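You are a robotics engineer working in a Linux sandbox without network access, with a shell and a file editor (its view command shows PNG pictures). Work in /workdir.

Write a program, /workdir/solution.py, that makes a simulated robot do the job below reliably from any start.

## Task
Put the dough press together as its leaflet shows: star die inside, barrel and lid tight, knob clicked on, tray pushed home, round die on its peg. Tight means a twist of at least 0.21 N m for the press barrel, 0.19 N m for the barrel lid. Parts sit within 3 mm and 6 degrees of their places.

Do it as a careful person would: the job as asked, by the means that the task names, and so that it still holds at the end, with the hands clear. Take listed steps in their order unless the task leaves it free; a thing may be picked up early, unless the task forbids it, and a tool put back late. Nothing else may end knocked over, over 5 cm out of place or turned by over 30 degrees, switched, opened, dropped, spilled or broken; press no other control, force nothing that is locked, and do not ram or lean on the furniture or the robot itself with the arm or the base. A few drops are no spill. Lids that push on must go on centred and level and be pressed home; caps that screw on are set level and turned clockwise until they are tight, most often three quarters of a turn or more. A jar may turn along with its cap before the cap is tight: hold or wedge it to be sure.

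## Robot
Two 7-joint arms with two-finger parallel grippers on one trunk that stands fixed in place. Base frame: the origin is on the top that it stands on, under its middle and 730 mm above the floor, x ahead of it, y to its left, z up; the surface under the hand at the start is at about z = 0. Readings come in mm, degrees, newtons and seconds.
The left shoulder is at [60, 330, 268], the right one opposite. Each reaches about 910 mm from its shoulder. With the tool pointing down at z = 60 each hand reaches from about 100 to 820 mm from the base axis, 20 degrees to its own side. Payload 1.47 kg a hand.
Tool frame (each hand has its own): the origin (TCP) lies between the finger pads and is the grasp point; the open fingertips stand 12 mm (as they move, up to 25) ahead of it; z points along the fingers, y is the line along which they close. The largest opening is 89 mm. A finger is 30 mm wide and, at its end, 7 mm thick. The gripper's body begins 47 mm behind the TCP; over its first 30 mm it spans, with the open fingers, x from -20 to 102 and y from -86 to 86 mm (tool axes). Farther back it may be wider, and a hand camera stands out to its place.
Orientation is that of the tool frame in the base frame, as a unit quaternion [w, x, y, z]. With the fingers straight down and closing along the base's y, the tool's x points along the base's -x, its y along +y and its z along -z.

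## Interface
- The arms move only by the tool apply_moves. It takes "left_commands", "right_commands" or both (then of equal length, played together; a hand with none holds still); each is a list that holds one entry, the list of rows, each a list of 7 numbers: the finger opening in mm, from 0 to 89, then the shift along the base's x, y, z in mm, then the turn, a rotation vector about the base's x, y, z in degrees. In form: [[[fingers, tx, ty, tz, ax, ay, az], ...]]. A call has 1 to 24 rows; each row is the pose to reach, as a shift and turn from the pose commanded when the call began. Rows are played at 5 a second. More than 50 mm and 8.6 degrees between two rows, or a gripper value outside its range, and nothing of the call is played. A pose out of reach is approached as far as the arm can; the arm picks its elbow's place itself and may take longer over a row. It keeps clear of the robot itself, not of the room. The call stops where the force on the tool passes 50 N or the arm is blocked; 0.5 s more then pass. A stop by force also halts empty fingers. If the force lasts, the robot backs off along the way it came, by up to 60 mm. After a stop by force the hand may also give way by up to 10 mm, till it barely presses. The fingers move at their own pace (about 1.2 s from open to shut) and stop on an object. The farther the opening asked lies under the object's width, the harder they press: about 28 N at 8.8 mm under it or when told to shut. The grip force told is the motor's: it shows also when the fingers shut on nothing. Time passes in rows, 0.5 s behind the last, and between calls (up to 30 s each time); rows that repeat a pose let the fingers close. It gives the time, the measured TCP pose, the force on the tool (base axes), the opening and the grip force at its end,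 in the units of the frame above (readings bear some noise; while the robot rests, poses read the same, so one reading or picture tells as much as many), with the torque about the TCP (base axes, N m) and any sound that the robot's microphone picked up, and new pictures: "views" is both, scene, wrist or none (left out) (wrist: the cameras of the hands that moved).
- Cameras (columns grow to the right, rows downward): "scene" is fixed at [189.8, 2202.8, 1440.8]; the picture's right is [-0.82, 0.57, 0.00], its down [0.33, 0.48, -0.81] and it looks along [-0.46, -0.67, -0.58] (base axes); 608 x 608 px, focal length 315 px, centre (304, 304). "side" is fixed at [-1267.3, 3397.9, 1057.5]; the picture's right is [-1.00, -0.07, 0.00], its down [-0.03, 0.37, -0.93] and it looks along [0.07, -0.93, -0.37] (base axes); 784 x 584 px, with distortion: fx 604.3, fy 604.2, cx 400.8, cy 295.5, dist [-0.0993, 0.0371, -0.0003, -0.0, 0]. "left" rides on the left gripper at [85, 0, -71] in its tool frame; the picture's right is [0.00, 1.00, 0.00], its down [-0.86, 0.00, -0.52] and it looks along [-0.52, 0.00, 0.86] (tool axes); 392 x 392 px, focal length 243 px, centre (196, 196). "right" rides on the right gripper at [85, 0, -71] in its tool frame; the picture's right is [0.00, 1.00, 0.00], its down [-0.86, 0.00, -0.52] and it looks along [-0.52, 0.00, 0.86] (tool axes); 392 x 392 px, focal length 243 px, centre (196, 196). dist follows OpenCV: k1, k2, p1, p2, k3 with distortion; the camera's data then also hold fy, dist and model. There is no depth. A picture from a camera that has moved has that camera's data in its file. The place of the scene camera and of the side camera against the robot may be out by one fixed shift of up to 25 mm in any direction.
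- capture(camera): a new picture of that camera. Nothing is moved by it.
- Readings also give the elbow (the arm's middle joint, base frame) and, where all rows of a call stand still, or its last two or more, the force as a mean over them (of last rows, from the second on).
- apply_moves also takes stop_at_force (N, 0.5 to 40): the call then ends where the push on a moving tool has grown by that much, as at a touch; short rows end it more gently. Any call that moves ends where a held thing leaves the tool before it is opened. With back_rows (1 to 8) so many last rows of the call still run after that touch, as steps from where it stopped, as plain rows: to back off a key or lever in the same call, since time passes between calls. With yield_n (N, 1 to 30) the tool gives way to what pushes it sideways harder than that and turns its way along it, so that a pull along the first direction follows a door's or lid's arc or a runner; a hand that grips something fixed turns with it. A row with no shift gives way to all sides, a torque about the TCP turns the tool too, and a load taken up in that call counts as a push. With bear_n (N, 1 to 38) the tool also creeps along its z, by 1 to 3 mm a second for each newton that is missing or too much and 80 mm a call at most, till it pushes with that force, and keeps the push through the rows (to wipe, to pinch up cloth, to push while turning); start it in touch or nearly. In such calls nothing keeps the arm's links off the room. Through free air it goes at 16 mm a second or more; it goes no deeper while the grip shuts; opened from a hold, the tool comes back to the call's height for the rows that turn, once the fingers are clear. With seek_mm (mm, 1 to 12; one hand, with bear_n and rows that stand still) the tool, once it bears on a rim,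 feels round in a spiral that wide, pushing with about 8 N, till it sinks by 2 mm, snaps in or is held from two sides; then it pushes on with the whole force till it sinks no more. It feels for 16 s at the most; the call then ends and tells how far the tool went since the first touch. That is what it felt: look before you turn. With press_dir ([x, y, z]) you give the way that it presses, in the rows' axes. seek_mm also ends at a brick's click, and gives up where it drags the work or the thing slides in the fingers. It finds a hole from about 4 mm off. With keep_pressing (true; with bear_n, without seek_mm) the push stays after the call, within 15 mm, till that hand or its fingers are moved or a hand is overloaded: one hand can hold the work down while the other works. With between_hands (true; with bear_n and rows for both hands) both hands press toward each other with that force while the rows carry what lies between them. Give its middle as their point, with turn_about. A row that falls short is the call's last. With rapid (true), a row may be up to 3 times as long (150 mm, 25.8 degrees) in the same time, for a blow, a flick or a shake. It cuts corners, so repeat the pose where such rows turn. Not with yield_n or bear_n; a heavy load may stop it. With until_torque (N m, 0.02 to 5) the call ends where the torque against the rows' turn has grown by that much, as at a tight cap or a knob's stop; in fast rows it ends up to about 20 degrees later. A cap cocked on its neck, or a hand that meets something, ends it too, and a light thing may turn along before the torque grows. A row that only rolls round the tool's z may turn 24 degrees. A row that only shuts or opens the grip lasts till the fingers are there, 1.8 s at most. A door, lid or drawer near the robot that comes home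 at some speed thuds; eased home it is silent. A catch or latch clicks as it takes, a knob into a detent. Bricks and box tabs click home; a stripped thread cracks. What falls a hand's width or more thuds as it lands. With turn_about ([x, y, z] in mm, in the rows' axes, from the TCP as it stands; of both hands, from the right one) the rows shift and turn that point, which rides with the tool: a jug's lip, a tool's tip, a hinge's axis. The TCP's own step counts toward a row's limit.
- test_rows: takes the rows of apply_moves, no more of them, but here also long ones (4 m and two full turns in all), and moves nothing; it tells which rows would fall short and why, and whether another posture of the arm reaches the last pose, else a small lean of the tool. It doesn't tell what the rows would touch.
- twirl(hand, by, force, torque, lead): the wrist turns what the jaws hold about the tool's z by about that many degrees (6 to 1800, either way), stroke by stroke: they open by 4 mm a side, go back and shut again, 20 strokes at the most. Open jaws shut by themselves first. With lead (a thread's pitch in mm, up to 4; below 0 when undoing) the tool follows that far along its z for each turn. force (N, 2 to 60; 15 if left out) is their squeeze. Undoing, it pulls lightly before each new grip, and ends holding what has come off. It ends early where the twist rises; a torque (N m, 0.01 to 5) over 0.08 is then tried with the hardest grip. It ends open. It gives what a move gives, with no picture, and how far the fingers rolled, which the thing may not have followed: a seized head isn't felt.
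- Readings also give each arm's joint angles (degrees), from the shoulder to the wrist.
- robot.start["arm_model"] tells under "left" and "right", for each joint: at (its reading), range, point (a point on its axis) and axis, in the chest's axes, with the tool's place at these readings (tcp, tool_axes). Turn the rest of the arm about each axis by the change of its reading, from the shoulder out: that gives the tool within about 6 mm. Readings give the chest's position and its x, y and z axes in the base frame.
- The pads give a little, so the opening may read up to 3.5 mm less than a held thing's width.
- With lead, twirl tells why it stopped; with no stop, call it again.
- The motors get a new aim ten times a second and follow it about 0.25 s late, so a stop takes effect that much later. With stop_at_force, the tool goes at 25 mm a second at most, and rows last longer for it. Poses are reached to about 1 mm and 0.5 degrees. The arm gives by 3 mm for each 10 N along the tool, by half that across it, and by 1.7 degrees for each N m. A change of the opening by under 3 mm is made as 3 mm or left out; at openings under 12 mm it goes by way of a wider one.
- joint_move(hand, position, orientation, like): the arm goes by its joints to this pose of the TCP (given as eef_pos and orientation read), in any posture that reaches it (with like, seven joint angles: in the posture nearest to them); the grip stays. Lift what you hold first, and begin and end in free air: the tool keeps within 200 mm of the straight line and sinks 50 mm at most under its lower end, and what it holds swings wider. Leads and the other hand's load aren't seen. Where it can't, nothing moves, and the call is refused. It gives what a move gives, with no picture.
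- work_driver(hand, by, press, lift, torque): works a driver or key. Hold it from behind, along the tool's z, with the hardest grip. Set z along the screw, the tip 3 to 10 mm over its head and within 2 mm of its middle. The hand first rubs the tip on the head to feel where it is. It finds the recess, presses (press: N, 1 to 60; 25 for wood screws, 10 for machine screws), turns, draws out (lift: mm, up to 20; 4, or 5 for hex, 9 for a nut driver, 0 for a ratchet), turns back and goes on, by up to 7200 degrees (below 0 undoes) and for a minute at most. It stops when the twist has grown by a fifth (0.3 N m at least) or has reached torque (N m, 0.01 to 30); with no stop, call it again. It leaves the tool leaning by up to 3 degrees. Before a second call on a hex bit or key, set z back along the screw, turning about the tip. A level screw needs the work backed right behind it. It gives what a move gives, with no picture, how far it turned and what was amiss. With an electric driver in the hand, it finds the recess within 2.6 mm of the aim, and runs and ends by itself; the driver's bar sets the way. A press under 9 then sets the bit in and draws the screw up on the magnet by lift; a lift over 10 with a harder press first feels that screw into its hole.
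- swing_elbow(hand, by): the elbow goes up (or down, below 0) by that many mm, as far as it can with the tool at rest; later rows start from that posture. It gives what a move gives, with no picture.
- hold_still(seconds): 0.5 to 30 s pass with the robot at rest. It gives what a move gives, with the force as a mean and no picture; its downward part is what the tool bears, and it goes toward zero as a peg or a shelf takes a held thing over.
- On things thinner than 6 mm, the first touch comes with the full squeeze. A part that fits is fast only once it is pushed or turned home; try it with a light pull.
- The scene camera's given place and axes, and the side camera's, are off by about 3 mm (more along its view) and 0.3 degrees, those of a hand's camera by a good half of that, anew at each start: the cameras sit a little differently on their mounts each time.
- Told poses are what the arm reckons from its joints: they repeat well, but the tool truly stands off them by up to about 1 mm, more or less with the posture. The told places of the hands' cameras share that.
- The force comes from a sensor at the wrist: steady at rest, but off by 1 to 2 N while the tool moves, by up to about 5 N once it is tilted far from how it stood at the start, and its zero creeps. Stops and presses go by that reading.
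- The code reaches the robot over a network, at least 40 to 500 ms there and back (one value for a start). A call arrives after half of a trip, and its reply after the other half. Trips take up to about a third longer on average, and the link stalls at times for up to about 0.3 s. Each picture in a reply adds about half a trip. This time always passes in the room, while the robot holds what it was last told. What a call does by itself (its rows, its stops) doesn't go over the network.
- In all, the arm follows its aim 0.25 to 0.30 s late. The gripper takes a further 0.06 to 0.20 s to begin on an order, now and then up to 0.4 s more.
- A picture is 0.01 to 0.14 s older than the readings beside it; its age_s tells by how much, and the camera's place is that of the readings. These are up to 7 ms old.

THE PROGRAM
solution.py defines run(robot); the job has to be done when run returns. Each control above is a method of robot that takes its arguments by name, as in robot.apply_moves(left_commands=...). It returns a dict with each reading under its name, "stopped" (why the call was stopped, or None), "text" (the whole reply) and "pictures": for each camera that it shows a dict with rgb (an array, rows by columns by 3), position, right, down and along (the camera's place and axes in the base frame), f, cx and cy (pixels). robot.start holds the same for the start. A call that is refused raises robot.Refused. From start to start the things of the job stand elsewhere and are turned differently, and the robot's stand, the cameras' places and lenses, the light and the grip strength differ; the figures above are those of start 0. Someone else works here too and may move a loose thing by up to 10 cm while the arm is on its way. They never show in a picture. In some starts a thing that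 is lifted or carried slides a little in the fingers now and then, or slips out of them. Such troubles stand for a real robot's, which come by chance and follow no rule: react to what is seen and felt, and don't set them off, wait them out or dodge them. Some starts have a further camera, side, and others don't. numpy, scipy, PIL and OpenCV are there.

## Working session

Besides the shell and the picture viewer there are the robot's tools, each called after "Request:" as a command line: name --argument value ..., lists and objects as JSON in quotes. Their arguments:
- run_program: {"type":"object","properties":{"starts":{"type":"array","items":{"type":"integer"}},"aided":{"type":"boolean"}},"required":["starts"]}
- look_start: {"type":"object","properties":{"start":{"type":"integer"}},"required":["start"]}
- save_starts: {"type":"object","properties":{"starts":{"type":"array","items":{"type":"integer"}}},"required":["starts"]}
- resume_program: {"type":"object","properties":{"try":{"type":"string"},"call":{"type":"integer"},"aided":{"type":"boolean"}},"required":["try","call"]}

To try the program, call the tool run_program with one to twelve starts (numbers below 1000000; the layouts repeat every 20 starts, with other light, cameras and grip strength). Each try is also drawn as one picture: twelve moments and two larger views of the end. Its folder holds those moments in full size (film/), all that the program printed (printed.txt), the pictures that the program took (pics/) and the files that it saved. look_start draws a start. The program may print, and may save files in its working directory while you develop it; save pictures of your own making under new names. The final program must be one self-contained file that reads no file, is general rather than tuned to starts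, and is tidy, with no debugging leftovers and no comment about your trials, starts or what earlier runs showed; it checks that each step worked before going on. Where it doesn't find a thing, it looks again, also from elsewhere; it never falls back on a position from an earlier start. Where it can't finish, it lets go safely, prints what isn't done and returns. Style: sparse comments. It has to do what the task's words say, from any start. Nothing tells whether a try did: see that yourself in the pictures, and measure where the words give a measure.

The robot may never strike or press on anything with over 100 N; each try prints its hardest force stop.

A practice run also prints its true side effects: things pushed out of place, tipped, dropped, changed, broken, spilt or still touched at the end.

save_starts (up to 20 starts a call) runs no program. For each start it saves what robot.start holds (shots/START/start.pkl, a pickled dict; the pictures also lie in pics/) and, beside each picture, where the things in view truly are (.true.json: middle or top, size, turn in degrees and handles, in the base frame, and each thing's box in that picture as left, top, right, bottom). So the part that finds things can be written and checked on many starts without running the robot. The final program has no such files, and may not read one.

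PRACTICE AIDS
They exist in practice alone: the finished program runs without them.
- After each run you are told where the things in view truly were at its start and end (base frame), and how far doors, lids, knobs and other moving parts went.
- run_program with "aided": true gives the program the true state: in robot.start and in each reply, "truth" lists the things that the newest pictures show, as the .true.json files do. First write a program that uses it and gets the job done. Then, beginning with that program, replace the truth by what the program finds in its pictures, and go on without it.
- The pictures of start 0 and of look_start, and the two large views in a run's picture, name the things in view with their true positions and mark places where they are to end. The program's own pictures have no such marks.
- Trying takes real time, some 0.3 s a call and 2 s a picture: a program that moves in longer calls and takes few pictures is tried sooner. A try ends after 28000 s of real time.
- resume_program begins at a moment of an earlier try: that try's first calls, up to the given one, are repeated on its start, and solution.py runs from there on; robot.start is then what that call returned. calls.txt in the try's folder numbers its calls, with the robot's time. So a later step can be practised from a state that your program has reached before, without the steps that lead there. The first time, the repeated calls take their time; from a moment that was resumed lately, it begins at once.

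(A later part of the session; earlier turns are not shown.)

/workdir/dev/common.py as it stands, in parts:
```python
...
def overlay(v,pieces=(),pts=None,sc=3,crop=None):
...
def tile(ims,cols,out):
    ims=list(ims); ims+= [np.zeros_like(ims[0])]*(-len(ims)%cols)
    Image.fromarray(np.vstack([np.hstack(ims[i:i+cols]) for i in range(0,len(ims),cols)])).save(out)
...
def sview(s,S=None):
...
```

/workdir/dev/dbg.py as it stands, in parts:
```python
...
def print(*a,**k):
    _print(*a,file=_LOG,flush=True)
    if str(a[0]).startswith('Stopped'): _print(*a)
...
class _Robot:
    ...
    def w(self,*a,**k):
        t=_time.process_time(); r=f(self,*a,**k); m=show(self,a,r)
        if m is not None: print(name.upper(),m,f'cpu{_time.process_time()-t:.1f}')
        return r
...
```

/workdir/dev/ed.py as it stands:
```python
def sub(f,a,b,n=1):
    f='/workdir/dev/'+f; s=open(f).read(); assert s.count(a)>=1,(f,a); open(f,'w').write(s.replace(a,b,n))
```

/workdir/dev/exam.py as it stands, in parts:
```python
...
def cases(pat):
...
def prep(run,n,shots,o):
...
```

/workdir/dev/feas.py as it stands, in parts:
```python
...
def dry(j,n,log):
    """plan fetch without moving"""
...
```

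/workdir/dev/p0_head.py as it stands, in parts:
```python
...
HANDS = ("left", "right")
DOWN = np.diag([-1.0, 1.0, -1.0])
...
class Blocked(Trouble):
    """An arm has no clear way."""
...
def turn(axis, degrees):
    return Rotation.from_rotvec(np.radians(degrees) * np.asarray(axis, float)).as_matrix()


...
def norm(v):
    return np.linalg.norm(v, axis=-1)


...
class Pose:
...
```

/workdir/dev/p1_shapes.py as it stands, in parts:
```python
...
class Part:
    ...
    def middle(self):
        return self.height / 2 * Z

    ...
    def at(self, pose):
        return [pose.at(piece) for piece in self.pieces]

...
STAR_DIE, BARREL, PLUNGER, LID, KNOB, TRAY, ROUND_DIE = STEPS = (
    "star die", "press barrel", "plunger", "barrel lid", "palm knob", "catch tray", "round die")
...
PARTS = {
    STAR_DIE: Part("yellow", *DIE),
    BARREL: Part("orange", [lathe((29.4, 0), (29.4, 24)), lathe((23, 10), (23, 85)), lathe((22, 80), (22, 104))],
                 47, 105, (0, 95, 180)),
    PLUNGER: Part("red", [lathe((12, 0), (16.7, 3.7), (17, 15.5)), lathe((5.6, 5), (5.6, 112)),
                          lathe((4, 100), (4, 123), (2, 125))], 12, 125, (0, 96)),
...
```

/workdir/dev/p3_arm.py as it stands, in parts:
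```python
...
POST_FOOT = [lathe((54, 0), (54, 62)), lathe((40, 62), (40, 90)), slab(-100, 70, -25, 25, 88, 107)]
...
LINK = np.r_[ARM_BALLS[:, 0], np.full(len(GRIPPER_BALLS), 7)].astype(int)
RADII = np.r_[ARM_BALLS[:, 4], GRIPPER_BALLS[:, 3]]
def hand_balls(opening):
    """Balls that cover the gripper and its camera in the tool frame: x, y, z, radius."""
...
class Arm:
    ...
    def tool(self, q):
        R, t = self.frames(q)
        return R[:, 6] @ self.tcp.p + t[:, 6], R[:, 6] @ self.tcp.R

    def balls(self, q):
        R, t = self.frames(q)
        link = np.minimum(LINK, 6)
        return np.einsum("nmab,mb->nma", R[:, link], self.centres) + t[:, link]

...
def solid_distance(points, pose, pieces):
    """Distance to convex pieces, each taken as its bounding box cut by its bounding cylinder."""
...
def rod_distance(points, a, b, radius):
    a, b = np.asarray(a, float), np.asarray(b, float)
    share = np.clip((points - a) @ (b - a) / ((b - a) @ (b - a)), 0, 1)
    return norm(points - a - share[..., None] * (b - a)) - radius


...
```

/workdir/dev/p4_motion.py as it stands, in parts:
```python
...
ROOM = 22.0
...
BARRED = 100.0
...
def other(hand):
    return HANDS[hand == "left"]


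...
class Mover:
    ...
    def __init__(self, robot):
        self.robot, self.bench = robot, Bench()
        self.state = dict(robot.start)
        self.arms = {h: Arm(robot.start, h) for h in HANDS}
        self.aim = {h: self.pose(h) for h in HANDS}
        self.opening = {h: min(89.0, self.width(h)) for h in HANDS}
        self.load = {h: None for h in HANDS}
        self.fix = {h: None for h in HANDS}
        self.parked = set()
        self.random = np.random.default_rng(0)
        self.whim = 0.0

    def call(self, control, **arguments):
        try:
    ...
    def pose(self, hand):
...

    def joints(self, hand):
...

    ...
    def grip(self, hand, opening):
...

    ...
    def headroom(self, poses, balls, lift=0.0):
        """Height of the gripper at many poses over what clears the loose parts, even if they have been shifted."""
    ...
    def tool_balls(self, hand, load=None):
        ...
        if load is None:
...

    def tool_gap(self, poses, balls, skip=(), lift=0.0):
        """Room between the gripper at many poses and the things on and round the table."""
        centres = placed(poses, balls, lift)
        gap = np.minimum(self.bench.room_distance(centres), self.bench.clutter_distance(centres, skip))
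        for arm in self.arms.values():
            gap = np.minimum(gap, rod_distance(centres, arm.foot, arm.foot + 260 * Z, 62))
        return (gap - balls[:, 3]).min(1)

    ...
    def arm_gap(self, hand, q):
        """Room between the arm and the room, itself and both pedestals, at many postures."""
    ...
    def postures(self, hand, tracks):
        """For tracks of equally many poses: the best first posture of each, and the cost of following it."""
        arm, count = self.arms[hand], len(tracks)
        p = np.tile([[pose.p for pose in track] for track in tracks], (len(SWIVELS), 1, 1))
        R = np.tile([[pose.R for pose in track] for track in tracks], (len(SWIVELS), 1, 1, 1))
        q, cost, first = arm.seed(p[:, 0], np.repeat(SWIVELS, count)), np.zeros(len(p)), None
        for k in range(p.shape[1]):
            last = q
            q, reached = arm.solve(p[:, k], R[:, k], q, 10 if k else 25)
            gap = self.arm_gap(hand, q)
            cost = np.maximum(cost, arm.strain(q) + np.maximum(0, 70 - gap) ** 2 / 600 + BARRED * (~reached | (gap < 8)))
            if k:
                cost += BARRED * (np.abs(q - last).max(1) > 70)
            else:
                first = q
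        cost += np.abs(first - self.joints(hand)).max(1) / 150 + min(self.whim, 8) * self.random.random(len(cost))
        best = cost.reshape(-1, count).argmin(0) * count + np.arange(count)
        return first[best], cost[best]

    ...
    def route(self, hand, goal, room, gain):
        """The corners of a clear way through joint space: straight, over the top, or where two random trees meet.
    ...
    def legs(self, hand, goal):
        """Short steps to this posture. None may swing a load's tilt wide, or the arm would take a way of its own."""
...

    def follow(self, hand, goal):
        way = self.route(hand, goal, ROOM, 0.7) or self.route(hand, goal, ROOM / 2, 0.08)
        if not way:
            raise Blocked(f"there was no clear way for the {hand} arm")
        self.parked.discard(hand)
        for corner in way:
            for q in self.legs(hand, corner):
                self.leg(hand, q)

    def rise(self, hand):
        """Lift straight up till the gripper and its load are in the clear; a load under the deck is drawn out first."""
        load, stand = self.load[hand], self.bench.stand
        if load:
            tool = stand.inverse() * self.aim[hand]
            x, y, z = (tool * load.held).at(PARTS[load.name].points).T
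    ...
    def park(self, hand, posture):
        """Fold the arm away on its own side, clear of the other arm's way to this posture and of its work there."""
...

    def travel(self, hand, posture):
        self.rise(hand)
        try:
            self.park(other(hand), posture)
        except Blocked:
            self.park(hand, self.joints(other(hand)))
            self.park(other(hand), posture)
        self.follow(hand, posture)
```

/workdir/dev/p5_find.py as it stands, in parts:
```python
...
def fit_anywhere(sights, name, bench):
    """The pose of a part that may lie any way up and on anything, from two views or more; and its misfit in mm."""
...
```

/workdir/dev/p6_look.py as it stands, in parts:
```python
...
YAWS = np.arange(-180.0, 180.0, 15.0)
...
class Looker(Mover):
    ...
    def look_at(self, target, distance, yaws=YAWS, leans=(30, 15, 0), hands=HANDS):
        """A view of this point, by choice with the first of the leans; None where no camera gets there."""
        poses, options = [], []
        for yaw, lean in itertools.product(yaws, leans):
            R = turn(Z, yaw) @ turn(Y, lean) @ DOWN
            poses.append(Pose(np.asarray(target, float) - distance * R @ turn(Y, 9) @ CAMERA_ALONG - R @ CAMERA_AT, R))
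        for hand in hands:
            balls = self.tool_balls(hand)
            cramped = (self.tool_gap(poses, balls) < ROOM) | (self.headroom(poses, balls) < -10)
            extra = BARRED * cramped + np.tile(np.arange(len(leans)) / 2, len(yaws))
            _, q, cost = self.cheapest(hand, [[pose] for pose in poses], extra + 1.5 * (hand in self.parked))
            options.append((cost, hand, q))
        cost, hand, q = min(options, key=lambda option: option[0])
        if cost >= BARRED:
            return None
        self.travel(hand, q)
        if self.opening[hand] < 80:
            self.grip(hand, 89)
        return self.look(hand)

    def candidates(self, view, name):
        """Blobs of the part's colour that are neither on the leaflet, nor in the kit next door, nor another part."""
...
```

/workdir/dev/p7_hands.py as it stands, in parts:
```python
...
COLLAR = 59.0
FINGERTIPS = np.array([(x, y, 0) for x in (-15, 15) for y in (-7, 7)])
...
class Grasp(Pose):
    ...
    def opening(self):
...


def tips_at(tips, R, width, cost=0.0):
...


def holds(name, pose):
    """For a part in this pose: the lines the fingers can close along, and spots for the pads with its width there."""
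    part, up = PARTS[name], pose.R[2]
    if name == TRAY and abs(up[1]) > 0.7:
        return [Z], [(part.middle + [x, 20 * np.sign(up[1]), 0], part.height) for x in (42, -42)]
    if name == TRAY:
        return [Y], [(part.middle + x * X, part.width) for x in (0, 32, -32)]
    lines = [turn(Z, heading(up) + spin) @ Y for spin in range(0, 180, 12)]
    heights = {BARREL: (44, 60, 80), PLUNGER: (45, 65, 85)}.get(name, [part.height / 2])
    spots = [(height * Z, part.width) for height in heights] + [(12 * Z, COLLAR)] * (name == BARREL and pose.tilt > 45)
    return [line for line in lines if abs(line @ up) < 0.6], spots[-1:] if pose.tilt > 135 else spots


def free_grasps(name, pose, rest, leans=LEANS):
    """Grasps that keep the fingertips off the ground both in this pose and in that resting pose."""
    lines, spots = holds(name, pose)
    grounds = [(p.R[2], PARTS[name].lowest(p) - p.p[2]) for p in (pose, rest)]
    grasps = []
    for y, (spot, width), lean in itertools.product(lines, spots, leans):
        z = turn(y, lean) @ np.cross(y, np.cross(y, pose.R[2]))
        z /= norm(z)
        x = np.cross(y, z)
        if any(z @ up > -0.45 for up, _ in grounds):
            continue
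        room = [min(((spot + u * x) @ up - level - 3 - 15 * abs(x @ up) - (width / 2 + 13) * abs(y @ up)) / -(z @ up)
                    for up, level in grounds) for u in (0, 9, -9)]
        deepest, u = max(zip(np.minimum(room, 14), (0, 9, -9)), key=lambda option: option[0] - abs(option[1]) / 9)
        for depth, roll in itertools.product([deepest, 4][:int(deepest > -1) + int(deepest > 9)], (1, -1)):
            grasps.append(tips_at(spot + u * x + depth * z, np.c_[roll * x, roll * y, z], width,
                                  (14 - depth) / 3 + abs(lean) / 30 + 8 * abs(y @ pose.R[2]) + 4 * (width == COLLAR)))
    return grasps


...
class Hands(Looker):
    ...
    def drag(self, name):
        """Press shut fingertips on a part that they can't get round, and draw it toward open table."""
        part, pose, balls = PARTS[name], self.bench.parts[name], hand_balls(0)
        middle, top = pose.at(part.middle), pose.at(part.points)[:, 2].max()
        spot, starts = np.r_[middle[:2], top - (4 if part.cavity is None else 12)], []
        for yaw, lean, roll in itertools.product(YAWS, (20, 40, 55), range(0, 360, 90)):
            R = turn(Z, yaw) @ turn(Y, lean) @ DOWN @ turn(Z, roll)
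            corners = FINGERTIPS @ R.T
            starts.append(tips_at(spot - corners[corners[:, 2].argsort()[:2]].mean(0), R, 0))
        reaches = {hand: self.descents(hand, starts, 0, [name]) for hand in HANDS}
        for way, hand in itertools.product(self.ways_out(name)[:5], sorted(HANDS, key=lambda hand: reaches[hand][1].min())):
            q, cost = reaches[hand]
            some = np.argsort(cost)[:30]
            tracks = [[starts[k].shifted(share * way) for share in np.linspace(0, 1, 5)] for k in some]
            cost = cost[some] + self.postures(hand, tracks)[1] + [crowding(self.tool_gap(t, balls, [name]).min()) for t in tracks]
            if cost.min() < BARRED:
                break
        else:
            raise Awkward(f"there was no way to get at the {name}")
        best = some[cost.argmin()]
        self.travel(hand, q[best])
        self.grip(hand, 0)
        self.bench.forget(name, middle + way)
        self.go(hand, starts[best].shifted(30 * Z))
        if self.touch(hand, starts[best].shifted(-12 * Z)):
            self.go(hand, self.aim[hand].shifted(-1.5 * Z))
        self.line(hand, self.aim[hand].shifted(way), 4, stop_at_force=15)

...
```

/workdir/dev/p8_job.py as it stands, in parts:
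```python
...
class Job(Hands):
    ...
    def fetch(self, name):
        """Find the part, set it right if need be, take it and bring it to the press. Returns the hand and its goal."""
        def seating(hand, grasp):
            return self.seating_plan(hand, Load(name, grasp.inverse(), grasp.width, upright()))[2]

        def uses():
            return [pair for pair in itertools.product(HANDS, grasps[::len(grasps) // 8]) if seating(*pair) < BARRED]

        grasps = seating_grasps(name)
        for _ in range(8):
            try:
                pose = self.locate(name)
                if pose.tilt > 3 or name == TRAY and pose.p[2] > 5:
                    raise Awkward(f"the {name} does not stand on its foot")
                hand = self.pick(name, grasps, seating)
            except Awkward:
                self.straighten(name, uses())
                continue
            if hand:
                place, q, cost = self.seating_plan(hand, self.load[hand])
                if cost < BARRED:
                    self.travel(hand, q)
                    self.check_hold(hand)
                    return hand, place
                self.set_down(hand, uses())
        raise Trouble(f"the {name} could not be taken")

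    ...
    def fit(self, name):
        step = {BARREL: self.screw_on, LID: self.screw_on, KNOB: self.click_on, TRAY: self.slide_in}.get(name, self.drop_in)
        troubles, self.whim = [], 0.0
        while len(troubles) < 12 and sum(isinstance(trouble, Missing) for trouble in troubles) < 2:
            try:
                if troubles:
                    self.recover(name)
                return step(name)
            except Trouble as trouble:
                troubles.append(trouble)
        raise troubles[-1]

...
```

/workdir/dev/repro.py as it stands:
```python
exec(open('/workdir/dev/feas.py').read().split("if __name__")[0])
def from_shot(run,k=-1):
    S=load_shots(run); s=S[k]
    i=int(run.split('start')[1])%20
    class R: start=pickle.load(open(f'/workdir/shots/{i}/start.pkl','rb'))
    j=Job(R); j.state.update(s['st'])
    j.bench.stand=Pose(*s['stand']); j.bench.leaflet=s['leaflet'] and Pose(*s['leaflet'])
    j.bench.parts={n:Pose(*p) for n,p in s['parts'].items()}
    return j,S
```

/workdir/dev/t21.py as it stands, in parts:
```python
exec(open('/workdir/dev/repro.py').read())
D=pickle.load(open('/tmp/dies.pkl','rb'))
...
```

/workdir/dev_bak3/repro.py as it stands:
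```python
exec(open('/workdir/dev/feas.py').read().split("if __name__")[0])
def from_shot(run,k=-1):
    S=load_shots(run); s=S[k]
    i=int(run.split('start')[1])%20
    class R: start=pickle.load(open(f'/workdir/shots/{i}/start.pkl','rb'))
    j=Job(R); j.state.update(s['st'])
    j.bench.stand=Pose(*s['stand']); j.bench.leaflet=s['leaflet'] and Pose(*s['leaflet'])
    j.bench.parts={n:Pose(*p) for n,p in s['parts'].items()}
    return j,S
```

View /workdir/v/a.png

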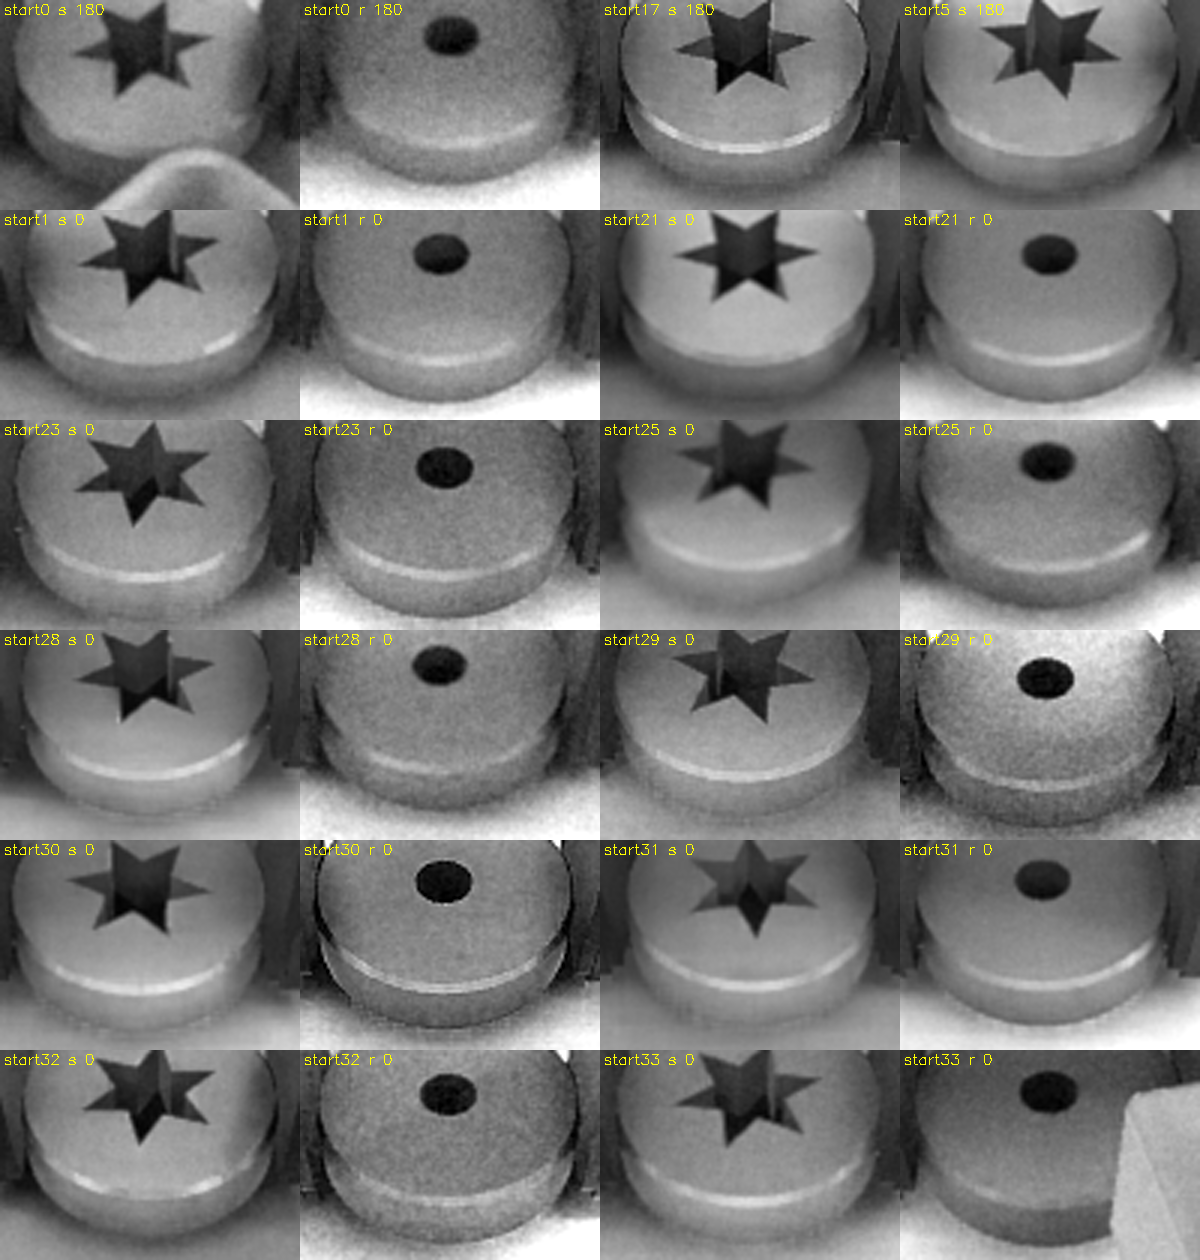

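```bash
cd /workdir/dev && export OMP_NUM_THREADS=1 && cat > t17.py <<'E'
exec(open('/workdir/dev/repro.py').read())
j,S=from_shot('025_start17',51)
h='left'; a=j.arms[h]
def rep(q,op=89):
    q=np.array([q],float); P=Pose(*(x[0] for x in a.tool(q))); B=hand_balls(op); c=P.at(B[:,:3])
    d=rod_distance(c,a.foot,a.foot+260*Z,62)-B[:,3]; k=d.argmin()
    cb=a.balls(q)[0]; dd=(norm(c[:,None]-cb[LINK<3])-B[:,3:]-RADII[LINK<3]); 
    print(q[0].round(),P.p.round(),'ped',d.min().round(),B[k],c[k].round(),'arm',j.arm_gap(h,q).round(),'links',dd.min(0).round())
for q in ([53,-26,-17,155,-16,97,131],[56,-25,-18,156,-16,96,136],[59,-24,-19,157.5,-16,95,141],[66,-22,-21,160,-18,93,146]): rep(q)
print(j.joints('right'))
# the least gaps seen in accepted joint moves and straight moves
import re
R=[]
for f in sorted(glob.glob('/workdir/runs/0[12]*/log.txt')):
    for l in open(f):
        m=re.match(r'(\d+) t([\d.]+) (\w) (\S+) .* w([\d.]+)/.* q(\[[^\]]*\])',l)
        if m and '!!' not in l: R.append((f[14:27],m[1],m[3],m[4].startswith('leg'),float(m[5]),eval(m[6])))
for h in HANDS:
  for leg in (True,False):
    r=[x for x in R if x[2]==h[0] and x[3]==leg]; a=j.arms[h]; q=np.array([x[5] for x in r],float)
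    p,RR=a.tool(q); g=[]
    for x,pp,rr in zip(r,p,RR):
        if norm((pp-a.foot)[:2])>260: g.append(999); continue
        B=hand_balls(x[4]); g.append((rod_distance(Pose(pp,rr).at(B[:,:3]),a.foot,a.foot+260*Z,62)-B[:,3]).min())
    print(h,leg,[(r[k][0],r[k][1],round(g[k])) for k in np.argsort(g) if r[k][0]!='025_start17/l'][:5])
E
python3 t17.py
```

```text
[ 53. -26. -17. 155. -16.  97. 131.] [185. 307. 170.] ped 17.0 [  4.  -48.    8.4   3.8] [141. 311. 190.] arm [34.] links [ 28.  41.  84. 122. 150. 164. 214. 253. 268.]
[ 56. -25. -18. 156. -16.  96. 136.] [180. 304. 163.] ped 13.0 [ 12.  -48.    8.4   3.8] [136. 313. 186.] arm [29.] links [ 24.  41.  82. 124. 155. 170. 220. 253. 265.]
[ 59. -24. -19. 158. -16.  95. 141.] [172. 304. 154.] ped 4.0 [ 12.  -48.    8.4   3.8] [127. 311. 176.] arm [22.] links [ 18.  41.  80. 125. 158. 174. 214. 248. 261.]
[ 66. -22. -21. 160. -18.  93. 146.] [165. 308. 139.] ped -4.0 [ 12.  -48.    8.4   3.8] [120. 316. 160.] arm [11.] links [ 15.  41.  80. 129. 165. 170. 211. 247. 261.]
[-15.2 -45.    0.2 110.    0.  114.9  33.6]
left True [('024_start35/l', '253', 44), ('018_start12/l', '330', 45), ('019_start12/l', '522', 47), ('019_start14/l', '400', 49), ('024_start32/l', '278', 49)]
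left False [('019_start4/lo', '247', 44), ('018_start12/l', '331', 45), ('019_start12/l', '530', 46), ('024_start32/l', '290', 46), ('019_start12/l', '534', 46)]
right True [('018_start0/lo', '177', 16), ('018_start12/l', '103', 33), ('021_start0/lo', '80', 33), ('018_start12/l', '85', 35), ('018_start12/l', '138', 39)]
right False [('018_start0/lo', '178', 30), ('018_start0/lo', '184', 30), ('018_start0/lo', '181', 30), ('018_start0/lo', '185', 32), ('018_start12/l', '78', 33)]
```

```bash
cd /workdir/dev && export OMP_NUM_THREADS=1 && cat cover.py | head -70; grep -n "shot" ../runs/025_start2/log.txt | tail -3; cat > t17.py <<'E'
exec(open('/workdir/dev/repro.py').read())
j,S=from_shot('025_start2',-1)
n=PLUNGER; j.bench.fitted={STAR_DIE,BARREL}
exec(open('/workdir/dev/exam.py').read().split("def cases")[0])
s=S[-1]
ims=[overlay(sview(S[k]),[p for p in POST_FOOT],sc=1) for k in (-4,-3,-2,-1)]
tile(ims,4,'/workdir/v/a.png')
E
python3 t17.py
```

```text
exec(open('/workdir/dev/feas.py').read().split("if __name__")[0])
import copy
def case(seed):
    r=np.random.default_rng(seed); i=int(r.integers(20)); j=copy.deepcopy(BASE[i]) if i in BASE else None
    if j is None: BASE[i]=setup(i); BASE[i].robot=None; j=copy.deepcopy(BASE[i])
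    k=int(r.integers(7)); n=STEPS[k]; b=j.bench
    for m in STEPS[:k]: b.parts[m]=b.stand*SEATS[m].pose(); b.fitted.add(m)
    rests=resting_poses(n)
    while True:
        rest=rests[int(r.integers(len(rests)))]
        if r.random()<0.65: p=b.stand.p[:2]+r.normal(0,120,2)
        else: p=b.stand.p[:2]+[r.uniform(-430,370),r.uniform(-575,450)]
        for z in (0,12,72):
            pose=upright(*p,r.uniform(0,360),z)*rest; pts=pose.at(PARTS[n].points); mid=pose.at(PARTS[n].middle)
            if z and solid_distance((mid*[1,1,0]+(z-1)*Z)[None],b.stand,STAND[:3])[0]>0: continue
            feet=min(rod_distance(pts,a.foot,a.foot+200*Z,63).min() for a in j.arms.values())
            if p[0]>-50 and b.room_distance(pts).min()>(-5 if abs(p[1]-b.leaflet.p[1])<220 and p[0]>b.stand.p[0] else 0) and b.clutter_distance(pts,[n]).min()>-0.6 and feet>0 and not (p[0]>b.leaflet.p[0] and abs(p[1]-b.leaflet.p[1])<220):
                if seed>=1000:
                    if z: continue
                    way=turn(Z,r.uniform(0,360))@X; hit=False
                    for s in range(200):
                        q=pts+(s+1)*2*way
                        feet=min(rod_distance(q,a.foot,a.foot+200*Z,63).min() for a in j.arms.values())
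                        if q[:,0].mean()<-50 or q[:,1].mean()>b.stand.p[1]+430: break
                        hit=min(b.room_distance(q).min()+5*(b.leaflet_distance(q).min()<5),b.clutter_distance(q,[n]).min(),feet)<0
                        if hit: break
                    if not hit: continue
                    pose=pose.shifted(2*s*way)
                b.parts[n]=pose; return i,j,n,pose
BASE={}
if __name__=='__main__':
  for seed in (range(int(sys.argv[1]),int(sys.argv[2])) if sys.argv[1]!='l' else map(int,sys.argv[2:])):
    i,j,n,pose=case(seed); log=[]; t=time.time()
    ok=dry(j,n,log); m=pose.at(PARTS[n].middle)
    print(seed,'OK' if ok else 'BAD',i,n.replace(' ','_'),'tilt',round(pose.tilt),'abs',m.round().astype(int).tolist(),'rel',(m-j.bench.stand.p).round().astype(int).tolist()[:2],' '.join(log),f'{time.time()-t:.0f}s',flush=True)
510:513 shot101 left look_at<examine<hunt<locate<fetch
514:517 shot102 left look_at<examine<hunt<locate<fetch
517:521 shot103 left look_at<examine<hunt<locate<fetch
```

View /workdir/v/a.png

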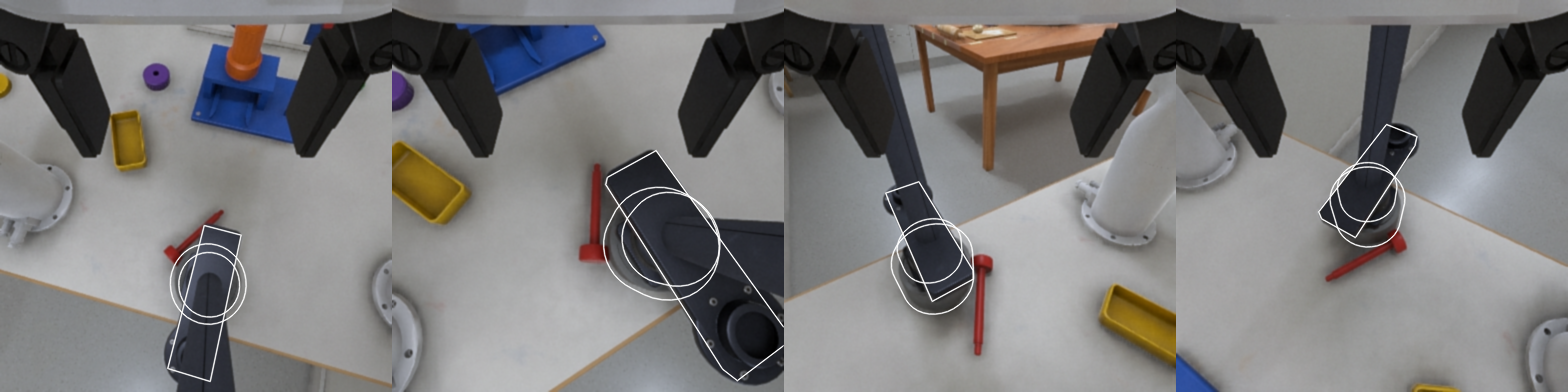

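```bash
cd /workdir/dev && cat feas.py
```

```text
exec(open('/workdir/dev/common.py').read())
import time
SH={0:(0,-100),3:(0,-200),6:(0,50),9:(-50,0),10:(-50,-50),11:(0,-100),12:(-100,0),13:(-50,50),14:(0,-100),15:(-50,50),16:(-50,-50)}
def EXTRA(i):
    for f in glob.glob(f'/workdir/runs/*_start{i}/shots.pkl')[::-1]:
        T={}
        for s in pickle.load(open(f,'rb'))[:14]:
            for o in s.get('truth') or []: T.setdefault(o['name'],o)
        if all(n in T for n in PARTS): return T
    return {n:dict(centre=(500,350,0),yaw=0,tilt=0) for n in PARTS}
def setup(i):
    class R: start=pickle.load(open(f'/workdir/shots/{i}/start.pkl','rb'))
    j=Job(R); T={}
    for f in glob.glob(f'/workdir/shots/{i}/pics/*.true.json'): T.update({o['name']:o for o in json.load(open(f))['things']})
    j.bench.stand=upright(*(np.array([370,30])+SH.get(i,(0,0))))
    c=T['dough press leaflet']['centre']; j.bench.leaflet=upright(c[0]-96.5,c[1])
    for n in PARTS:
        if n not in T: T[n]=EXTRA(i)[n]
        o=T[n]; x,y,_=o['centre']
        j.bench.parts[n]=upright(x,y,o['yaw'])*resting_poses(n)[1] if o['tilt']>45 else upright(x,y,o['yaw']+90)
    return j
class Done(Exception): pass
def dry(j,n,log):
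    """plan fetch without moving"""
    G=seating_grasps(n)
    uses=lambda:[(h,g) for h in HANDS for g in G[::len(G)//8] if j.seating_plan(h,Load(n,g.inverse(),g.width,upright()))[2]<BARRED]
    def pick(name,grasps,aft):
        h,g,q=j.choose(name,grasps,aft); pose=j.bench.parts[name]
        c=j.descents(h,[pose*g],g.opening,[name])[1][0]; lean=np.degrees(np.arccos(min(1,-(pose*g).R[2,2])))
        log.append(f"{h[0]}{lean:.0f}:{c:.0f}+{aft(h,g):.0f}")
        j.load[h]=Load(name,g.inverse(),g.width,settled(name,j.bench.parts.pop(name))); return h
    def set_down(h,then=()):
        L=j.load[h]; p,q,c=j.set_down_plan(h,L,then); log.append(f'down{c:.0f}'); j.bench.parts[L.name]=upright(*p.at(PARTS[L.name].middle)[:2])*settled(L.name,p); j.load[h]=None
    def meeting(*a):
        r=Job.meeting(j,*a); log.append(f'meet{r[0].p.round()}'); h=other(a[0]); j.load={a[0]:None,h:Load(n,r[1].inverse(),r[1].width,upright())}; set_down(h,uses()); raise Done
    def forget(name,near):
        d=(near-j.bench.parts[name].at(PARTS[name].middle))*[1,1,0]; p=j.bench.parts[name].shifted(d)
        if solid_distance((near*[1,1,0]+5*Z)[None],j.bench.stand,STAND[:1])[0]>0: p=p.shifted(-PARTS[name].lowest(p)*Z)
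        j.bench.parts[name]=p; log.append(f'SHOVE{d[:2].round().astype(int).tolist()}'); raise Done
    j.bench.forget=forget; j.travel=j.grip=lambda *a:None
    j.pick,j.set_down,j.meeting=pick,set_down,meeting
    for _ in range(6):
        try:
            if j.bench.parts[n].tilt>3: raise Awkward()
            h=j.pick(n,G,lambda h,g:j.seating_plan(h,Load(n,g.inverse(),g.width,upright()))[2])
            if n==TRAY: log.append(f'to{(j.seating_plan(h,j.load[h])[0].p-j.bench.stand.p)[0]:.0f}')
            j.load[h]=None; return True
        except Awkward:
            try: j.straighten(n,uses())
            except Done: pass
            except Trouble as e: log.append('FAIL '+str(e)); j.load={h:None for h in HANDS}; return False
if __name__=='__main__':
  for i in map(int,sys.argv[1:]):
    j=setup(i); out=[]; t=time.time()
    for n in PARTS:
        if n not in j.bench.parts: continue
        log=[]; dry(j,n,log)
        out.append(n.split()[-1][:4]+' '+' '.join(log)); j.bench.parts[n]=j.bench.stand*SEATS[n].pose(); j.bench.fitted.add(n)
    print(i,' | '.join(out),f'{time.time()-t:.0f}s',flush=True)
```

```bash
cd /workdir/dev && export OMP_NUM_THREADS=1 && cat > /tmp/e.py <<'E'
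from ed import sub
sub('p7_hands.py','PLUNGER: (45, 65, 85)}','PLUNGER: (45, 65, 85, 104)}')
sub('p7_hands.py','''(14 - depth) / 3 + abs(lean) / 30 + 8 * abs(y @ pose.R[2]) + 4 * (width == COLLAR)))''','''(14 - depth) / 3 + abs(lean) / 30 + 8 * abs(y @ pose.R[2]) + 4 * (width == COLLAR or spot[2] > 90)))''')
sub('p4_motion.py','''rod_distance(centres, arm.foot, arm.foot + 260 * Z, 62))''','''rod_distance(centres, arm.foot, arm.foot + 260 * Z, 75))''')
sub('p4_motion.py','''    def travel(self, hand, posture):
        self.rise(hand)
''','''    def travel(self, hand, posture, opening=None):
        self.rise(hand)
        if opening is not None and opening < self.opening[hand]:
            self.grip(hand, opening)
''')
sub('p4_motion.py','''            self.park(other(hand), posture)
        self.follow(hand, posture)''','''            self.park(other(hand), posture)
        self.follow(hand, posture)
        if opening is not None and opening > self.opening[hand]:
            self.grip(hand, opening)''')
sub('p6_look.py','''        self.travel(hand, q)
        if self.opening[hand] < 80:
            self.grip(hand, 89)
''','''        self.travel(hand, q, None if self.opening[hand] > 80 else 89)
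''')
sub('p7_hands.py','''        self.travel(hand, q)
        self.grip(hand, grasp.opening)
''','''        self.travel(hand, q, grasp.opening)
''')
sub('p7_hands.py','''        self.travel(hand, q[best])
        self.grip(hand, 0)
''','''        self.travel(hand, q[best], 0)
''')
sub('p8_job.py','''        self.travel(hand, q)
        self.grip(hand, 0)
''','''        self.travel(hand, q, 0)
''')
sub('p7_hands.py','''        middle, top = pose.at(part.middle), pose.at(part.points)[:, 2].max()
        spot, starts = np.r_[middle[:2], top - (4 if part.cavity is None else 12)], []
        for yaw, lean, roll in itertools.product(YAWS, (20, 40, 55), range(0, 360, 90)):
            R = turn(Z, yaw) @ turn(Y, lean) @ DOWN @ turn(Z, roll)
            corners = FINGERTIPS @ R.T
            starts.append(tips_at(spot - corners[corners[:, 2].argsort()[:2]].mean(0), R, 0))
''','''        middle, starts = pose.at(part.middle), []
        ends = [40 * X, -40 * X] if name == TRAY else [35 * Z, -35 * Z] if part.height > 100 else []
        for spot in [middle] + [pose.at(part.middle + end) for end in ends]:
            column = spot + np.arange(70, -1, -1)[:, None] * Z
            top = column[np.argmax(solid_distance(column, pose, part.pieces) < 0)] - (3 if part.cavity is None else 11) * Z
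            for yaw, lean, roll in itertools.product(YAWS, (20, 40, 55), range(0, 360, 90)):
                R = turn(Z, yaw) @ turn(Y, lean) @ DOWN @ turn(Z, roll)
                corners = FINGERTIPS @ R.T
                starts.append(tips_at(top - corners[corners[:, 2].argsort()[:2]].mean(0), R, 0))
''')
E
PYTHONPATH=. python3 /tmp/e.py; cat > t17.py <<'E'
exec(open('/workdir/dev/repro.py').read())
j,S=from_shot('025_start2',-1)
n=PLUNGER; j.bench.fitted={STAR_DIE,BARREL}
exec(open('/workdir/dev/exam.py').read().split("if __name__=='__main__':\n  for pat")[0])
for run,n in (('025_start2',PLUNGER),('025_start17',BARREL)):
    j,S=from_shot(run,-1); j.bench.fitted=set(STEPS[:STEPS.index(n)])
    if n==BARREL: j.bench.parts[n]=Pose(*[s for s in S if n in s['parts']][-1]['parts'][n]) if 0 else None
    if n==PLUNGER:
        r,n_,shots,o=list(cases(run))[-1]; b,sights=prep(r,n,shots,o); j.bench.parts[n]=fit_anywhere(sights,n,b)[0]
    else:
        v=[sview(s) for s in S[-3:]]; j.bench.parts.pop(n); sights=[(x,max(j.candidates(x,n),key=lambda b:b.area)) for x in v]; j.bench.parts[n]=fit_anywhere(sights,n,j.bench)[0]
    print(j.bench.parts[n].at(PARTS[n].middle),j.bench.parts[n].R[:,2]); log=[]; print(dry(j,n,log),log)
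E
python3 t17.py
```

```text
[68.22 34.22 11.99] [ 0.84 -0.53 -0.1 ]
True ['l45:12+1', 'down1', 'l0:0+0']
[162.56 338.2   26.8 ] [ 0.1  -0.99 -0.09]
True ['l45:20+2', 'down5', 'l46:3+1', 'down1', 'l0:0+0']
```

```bash
cd /workdir/dev && export OMP_NUM_THREADS=1 && cat > /tmp/e.py <<'E'
from ed import sub
sub('p6_look.py','''        for hand in hands:
            balls = self.tool_balls(hand)
            cramped = (self.tool_gap(poses, balls) < ROOM) | (self.headroom(poses, balls) < -10)
            extra = BARRED * cramped + np.tile(np.arange(len(leans)) / 2, len(yaws))
''','''        cramped = (self.tool_gap(poses, hand_balls(89)) < ROOM) | (self.headroom(poses, hand_balls(89)) < -10)
        extra = BARRED * cramped + np.tile(np.arange(len(leans)) / 2, len(yaws))
        for hand in hands:
''')
sub('p4_motion.py','''        self.whim = 0.0

''','''        self.whim, self.shunned = 0.0, []

''')
sub('p4_motion.py','''        best = cost.reshape(-1, count).argmin(0)''','''        for side, posture in self.shunned:
            cost += BARRED * (side == hand) * (np.abs(first - posture).max(1) < 12)
        best = cost.reshape(-1, count).argmin(0)''')
sub('p4_motion.py','''    def follow(self, hand, goal):
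        way = self.route(hand, goal, ROOM, 0.7) or self.route(hand, goal, ROOM / 2, 0.08)
        if not way:
            raise Blocked(f"there was no clear way for the {hand} arm")
        self.parked.discard(hand)
        for corner in way:
            for q in self.legs(hand, corner):
                self.leg(hand, q)
''','''    def follow(self, hand, goal):
        """Go to this posture; where that can't be done, later plans keep away from it."""
        try:
            way = self.route(hand, goal, ROOM, 0.7) or self.route(hand, goal, ROOM / 2, 0.08)
            if not way:
                raise Blocked(f"there was no clear way for the {hand} arm")
            self.parked.discard(hand)
            for corner in way:
                for q in self.legs(hand, corner):
                    self.leg(hand, q)
        except (Blocked, Refusal):
            self.shunned.append((hand, goal))
            raise
''')
sub('p8_job.py','troubles, self.whim = [], 0.0','troubles, self.whim, self.shunned = [], 0.0, []')
E
PYTHONPATH=. python3 /tmp/e.py; (python3 cover.py 1000 1060 > /tmp/c1.txt 2>&1 &  python3 cover.py 1060 1120 > /tmp/c2.txt 2>&1; wait) ; cat /tmp/c1.txt /tmp/c2.txt | grep -c OK;  cat /tmp/c1.txt /tmp/c2.txt | grep -v " OK" | cut -c1-200
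```

```text
110
1002 BAD 12 plunger tilt 0 abs [98, -528, 62] rel [-172, -558] FAIL there was no way to get at the plunger 6s
1008 BAD 7 press_barrel tilt 180 abs [46, -62, 52] rel [-324, -92] l0:25+0 FAIL there was no place for the hands to meet 4s
1027 BAD 12 star_die tilt 90 abs [628, -504, 21] rel [358, -534] FAIL there was no way to get at the star die 2s
1034 BAD 12 round_die tilt 0 abs [620, 374, 6] rel [350, 344] FAIL there was no way to get at the round die 2s
1056 BAD 13 round_die tilt 0 abs [25, 252, 6] rel [-295, 172] FAIL there was no way to get at the round die 2s
1065 BAD 18 round_die tilt 90 abs [733, 353, 21] rel [363, 323] FAIL there was no way to get at the round die 3s
1070 BAD 2 press_barrel tilt 180 abs [383, 154, 52] rel [13, 124] l0:0+0 FAIL there was no place for the hands to meet 7s
1081 BAD 11 barrel_lid tilt 0 abs [-30, -617, 10] rel [-400, -547] FAIL there was no way to get at the barrel lid 3s
1097 BAD 1 barrel_lid tilt 90 abs [118, 375, 28] rel [-252, 345] FAIL there was no way to get at the barrel lid 2s
1103 BAD 8 press_barrel tilt 180 abs [275, 1, 52] rel [-95, -29] l0:0+0 FAIL there was no place for the hands to meet 4s
```

```bash
cd /workdir; ls; cat build.sh; wc -l dev/p*.py; ./build.sh; wc -l solution.py
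```

```text
__pycache__
build.sh
dev
dev_bak1
dev_bak2
dev_bak3
exp.sh
lg.sh
pics
r.sh
runs
shots
solution.py
start0
v
#!/bin/bash
cd /workdir
if [ "$1" = final ]; then cat dev/p[0-9]_*.py > solution.py; else cat dev/p[0-9]_*.py dev/dbg.py > solution.py; fi
python3 -m py_compile solution.py && wc -l solution.py
   90 dev/p0_head.py
  123 dev/p1_shapes.py
  128 dev/p2_vision.py
  189 dev/p3_arm.py
  344 dev/p4_motion.py
  188 dev/p5_find.py
  184 dev/p6_look.py
  326 dev/p7_hands.py
  281 dev/p8_job.py
 1853 total
1939 solution.py
1939 solution.py
```

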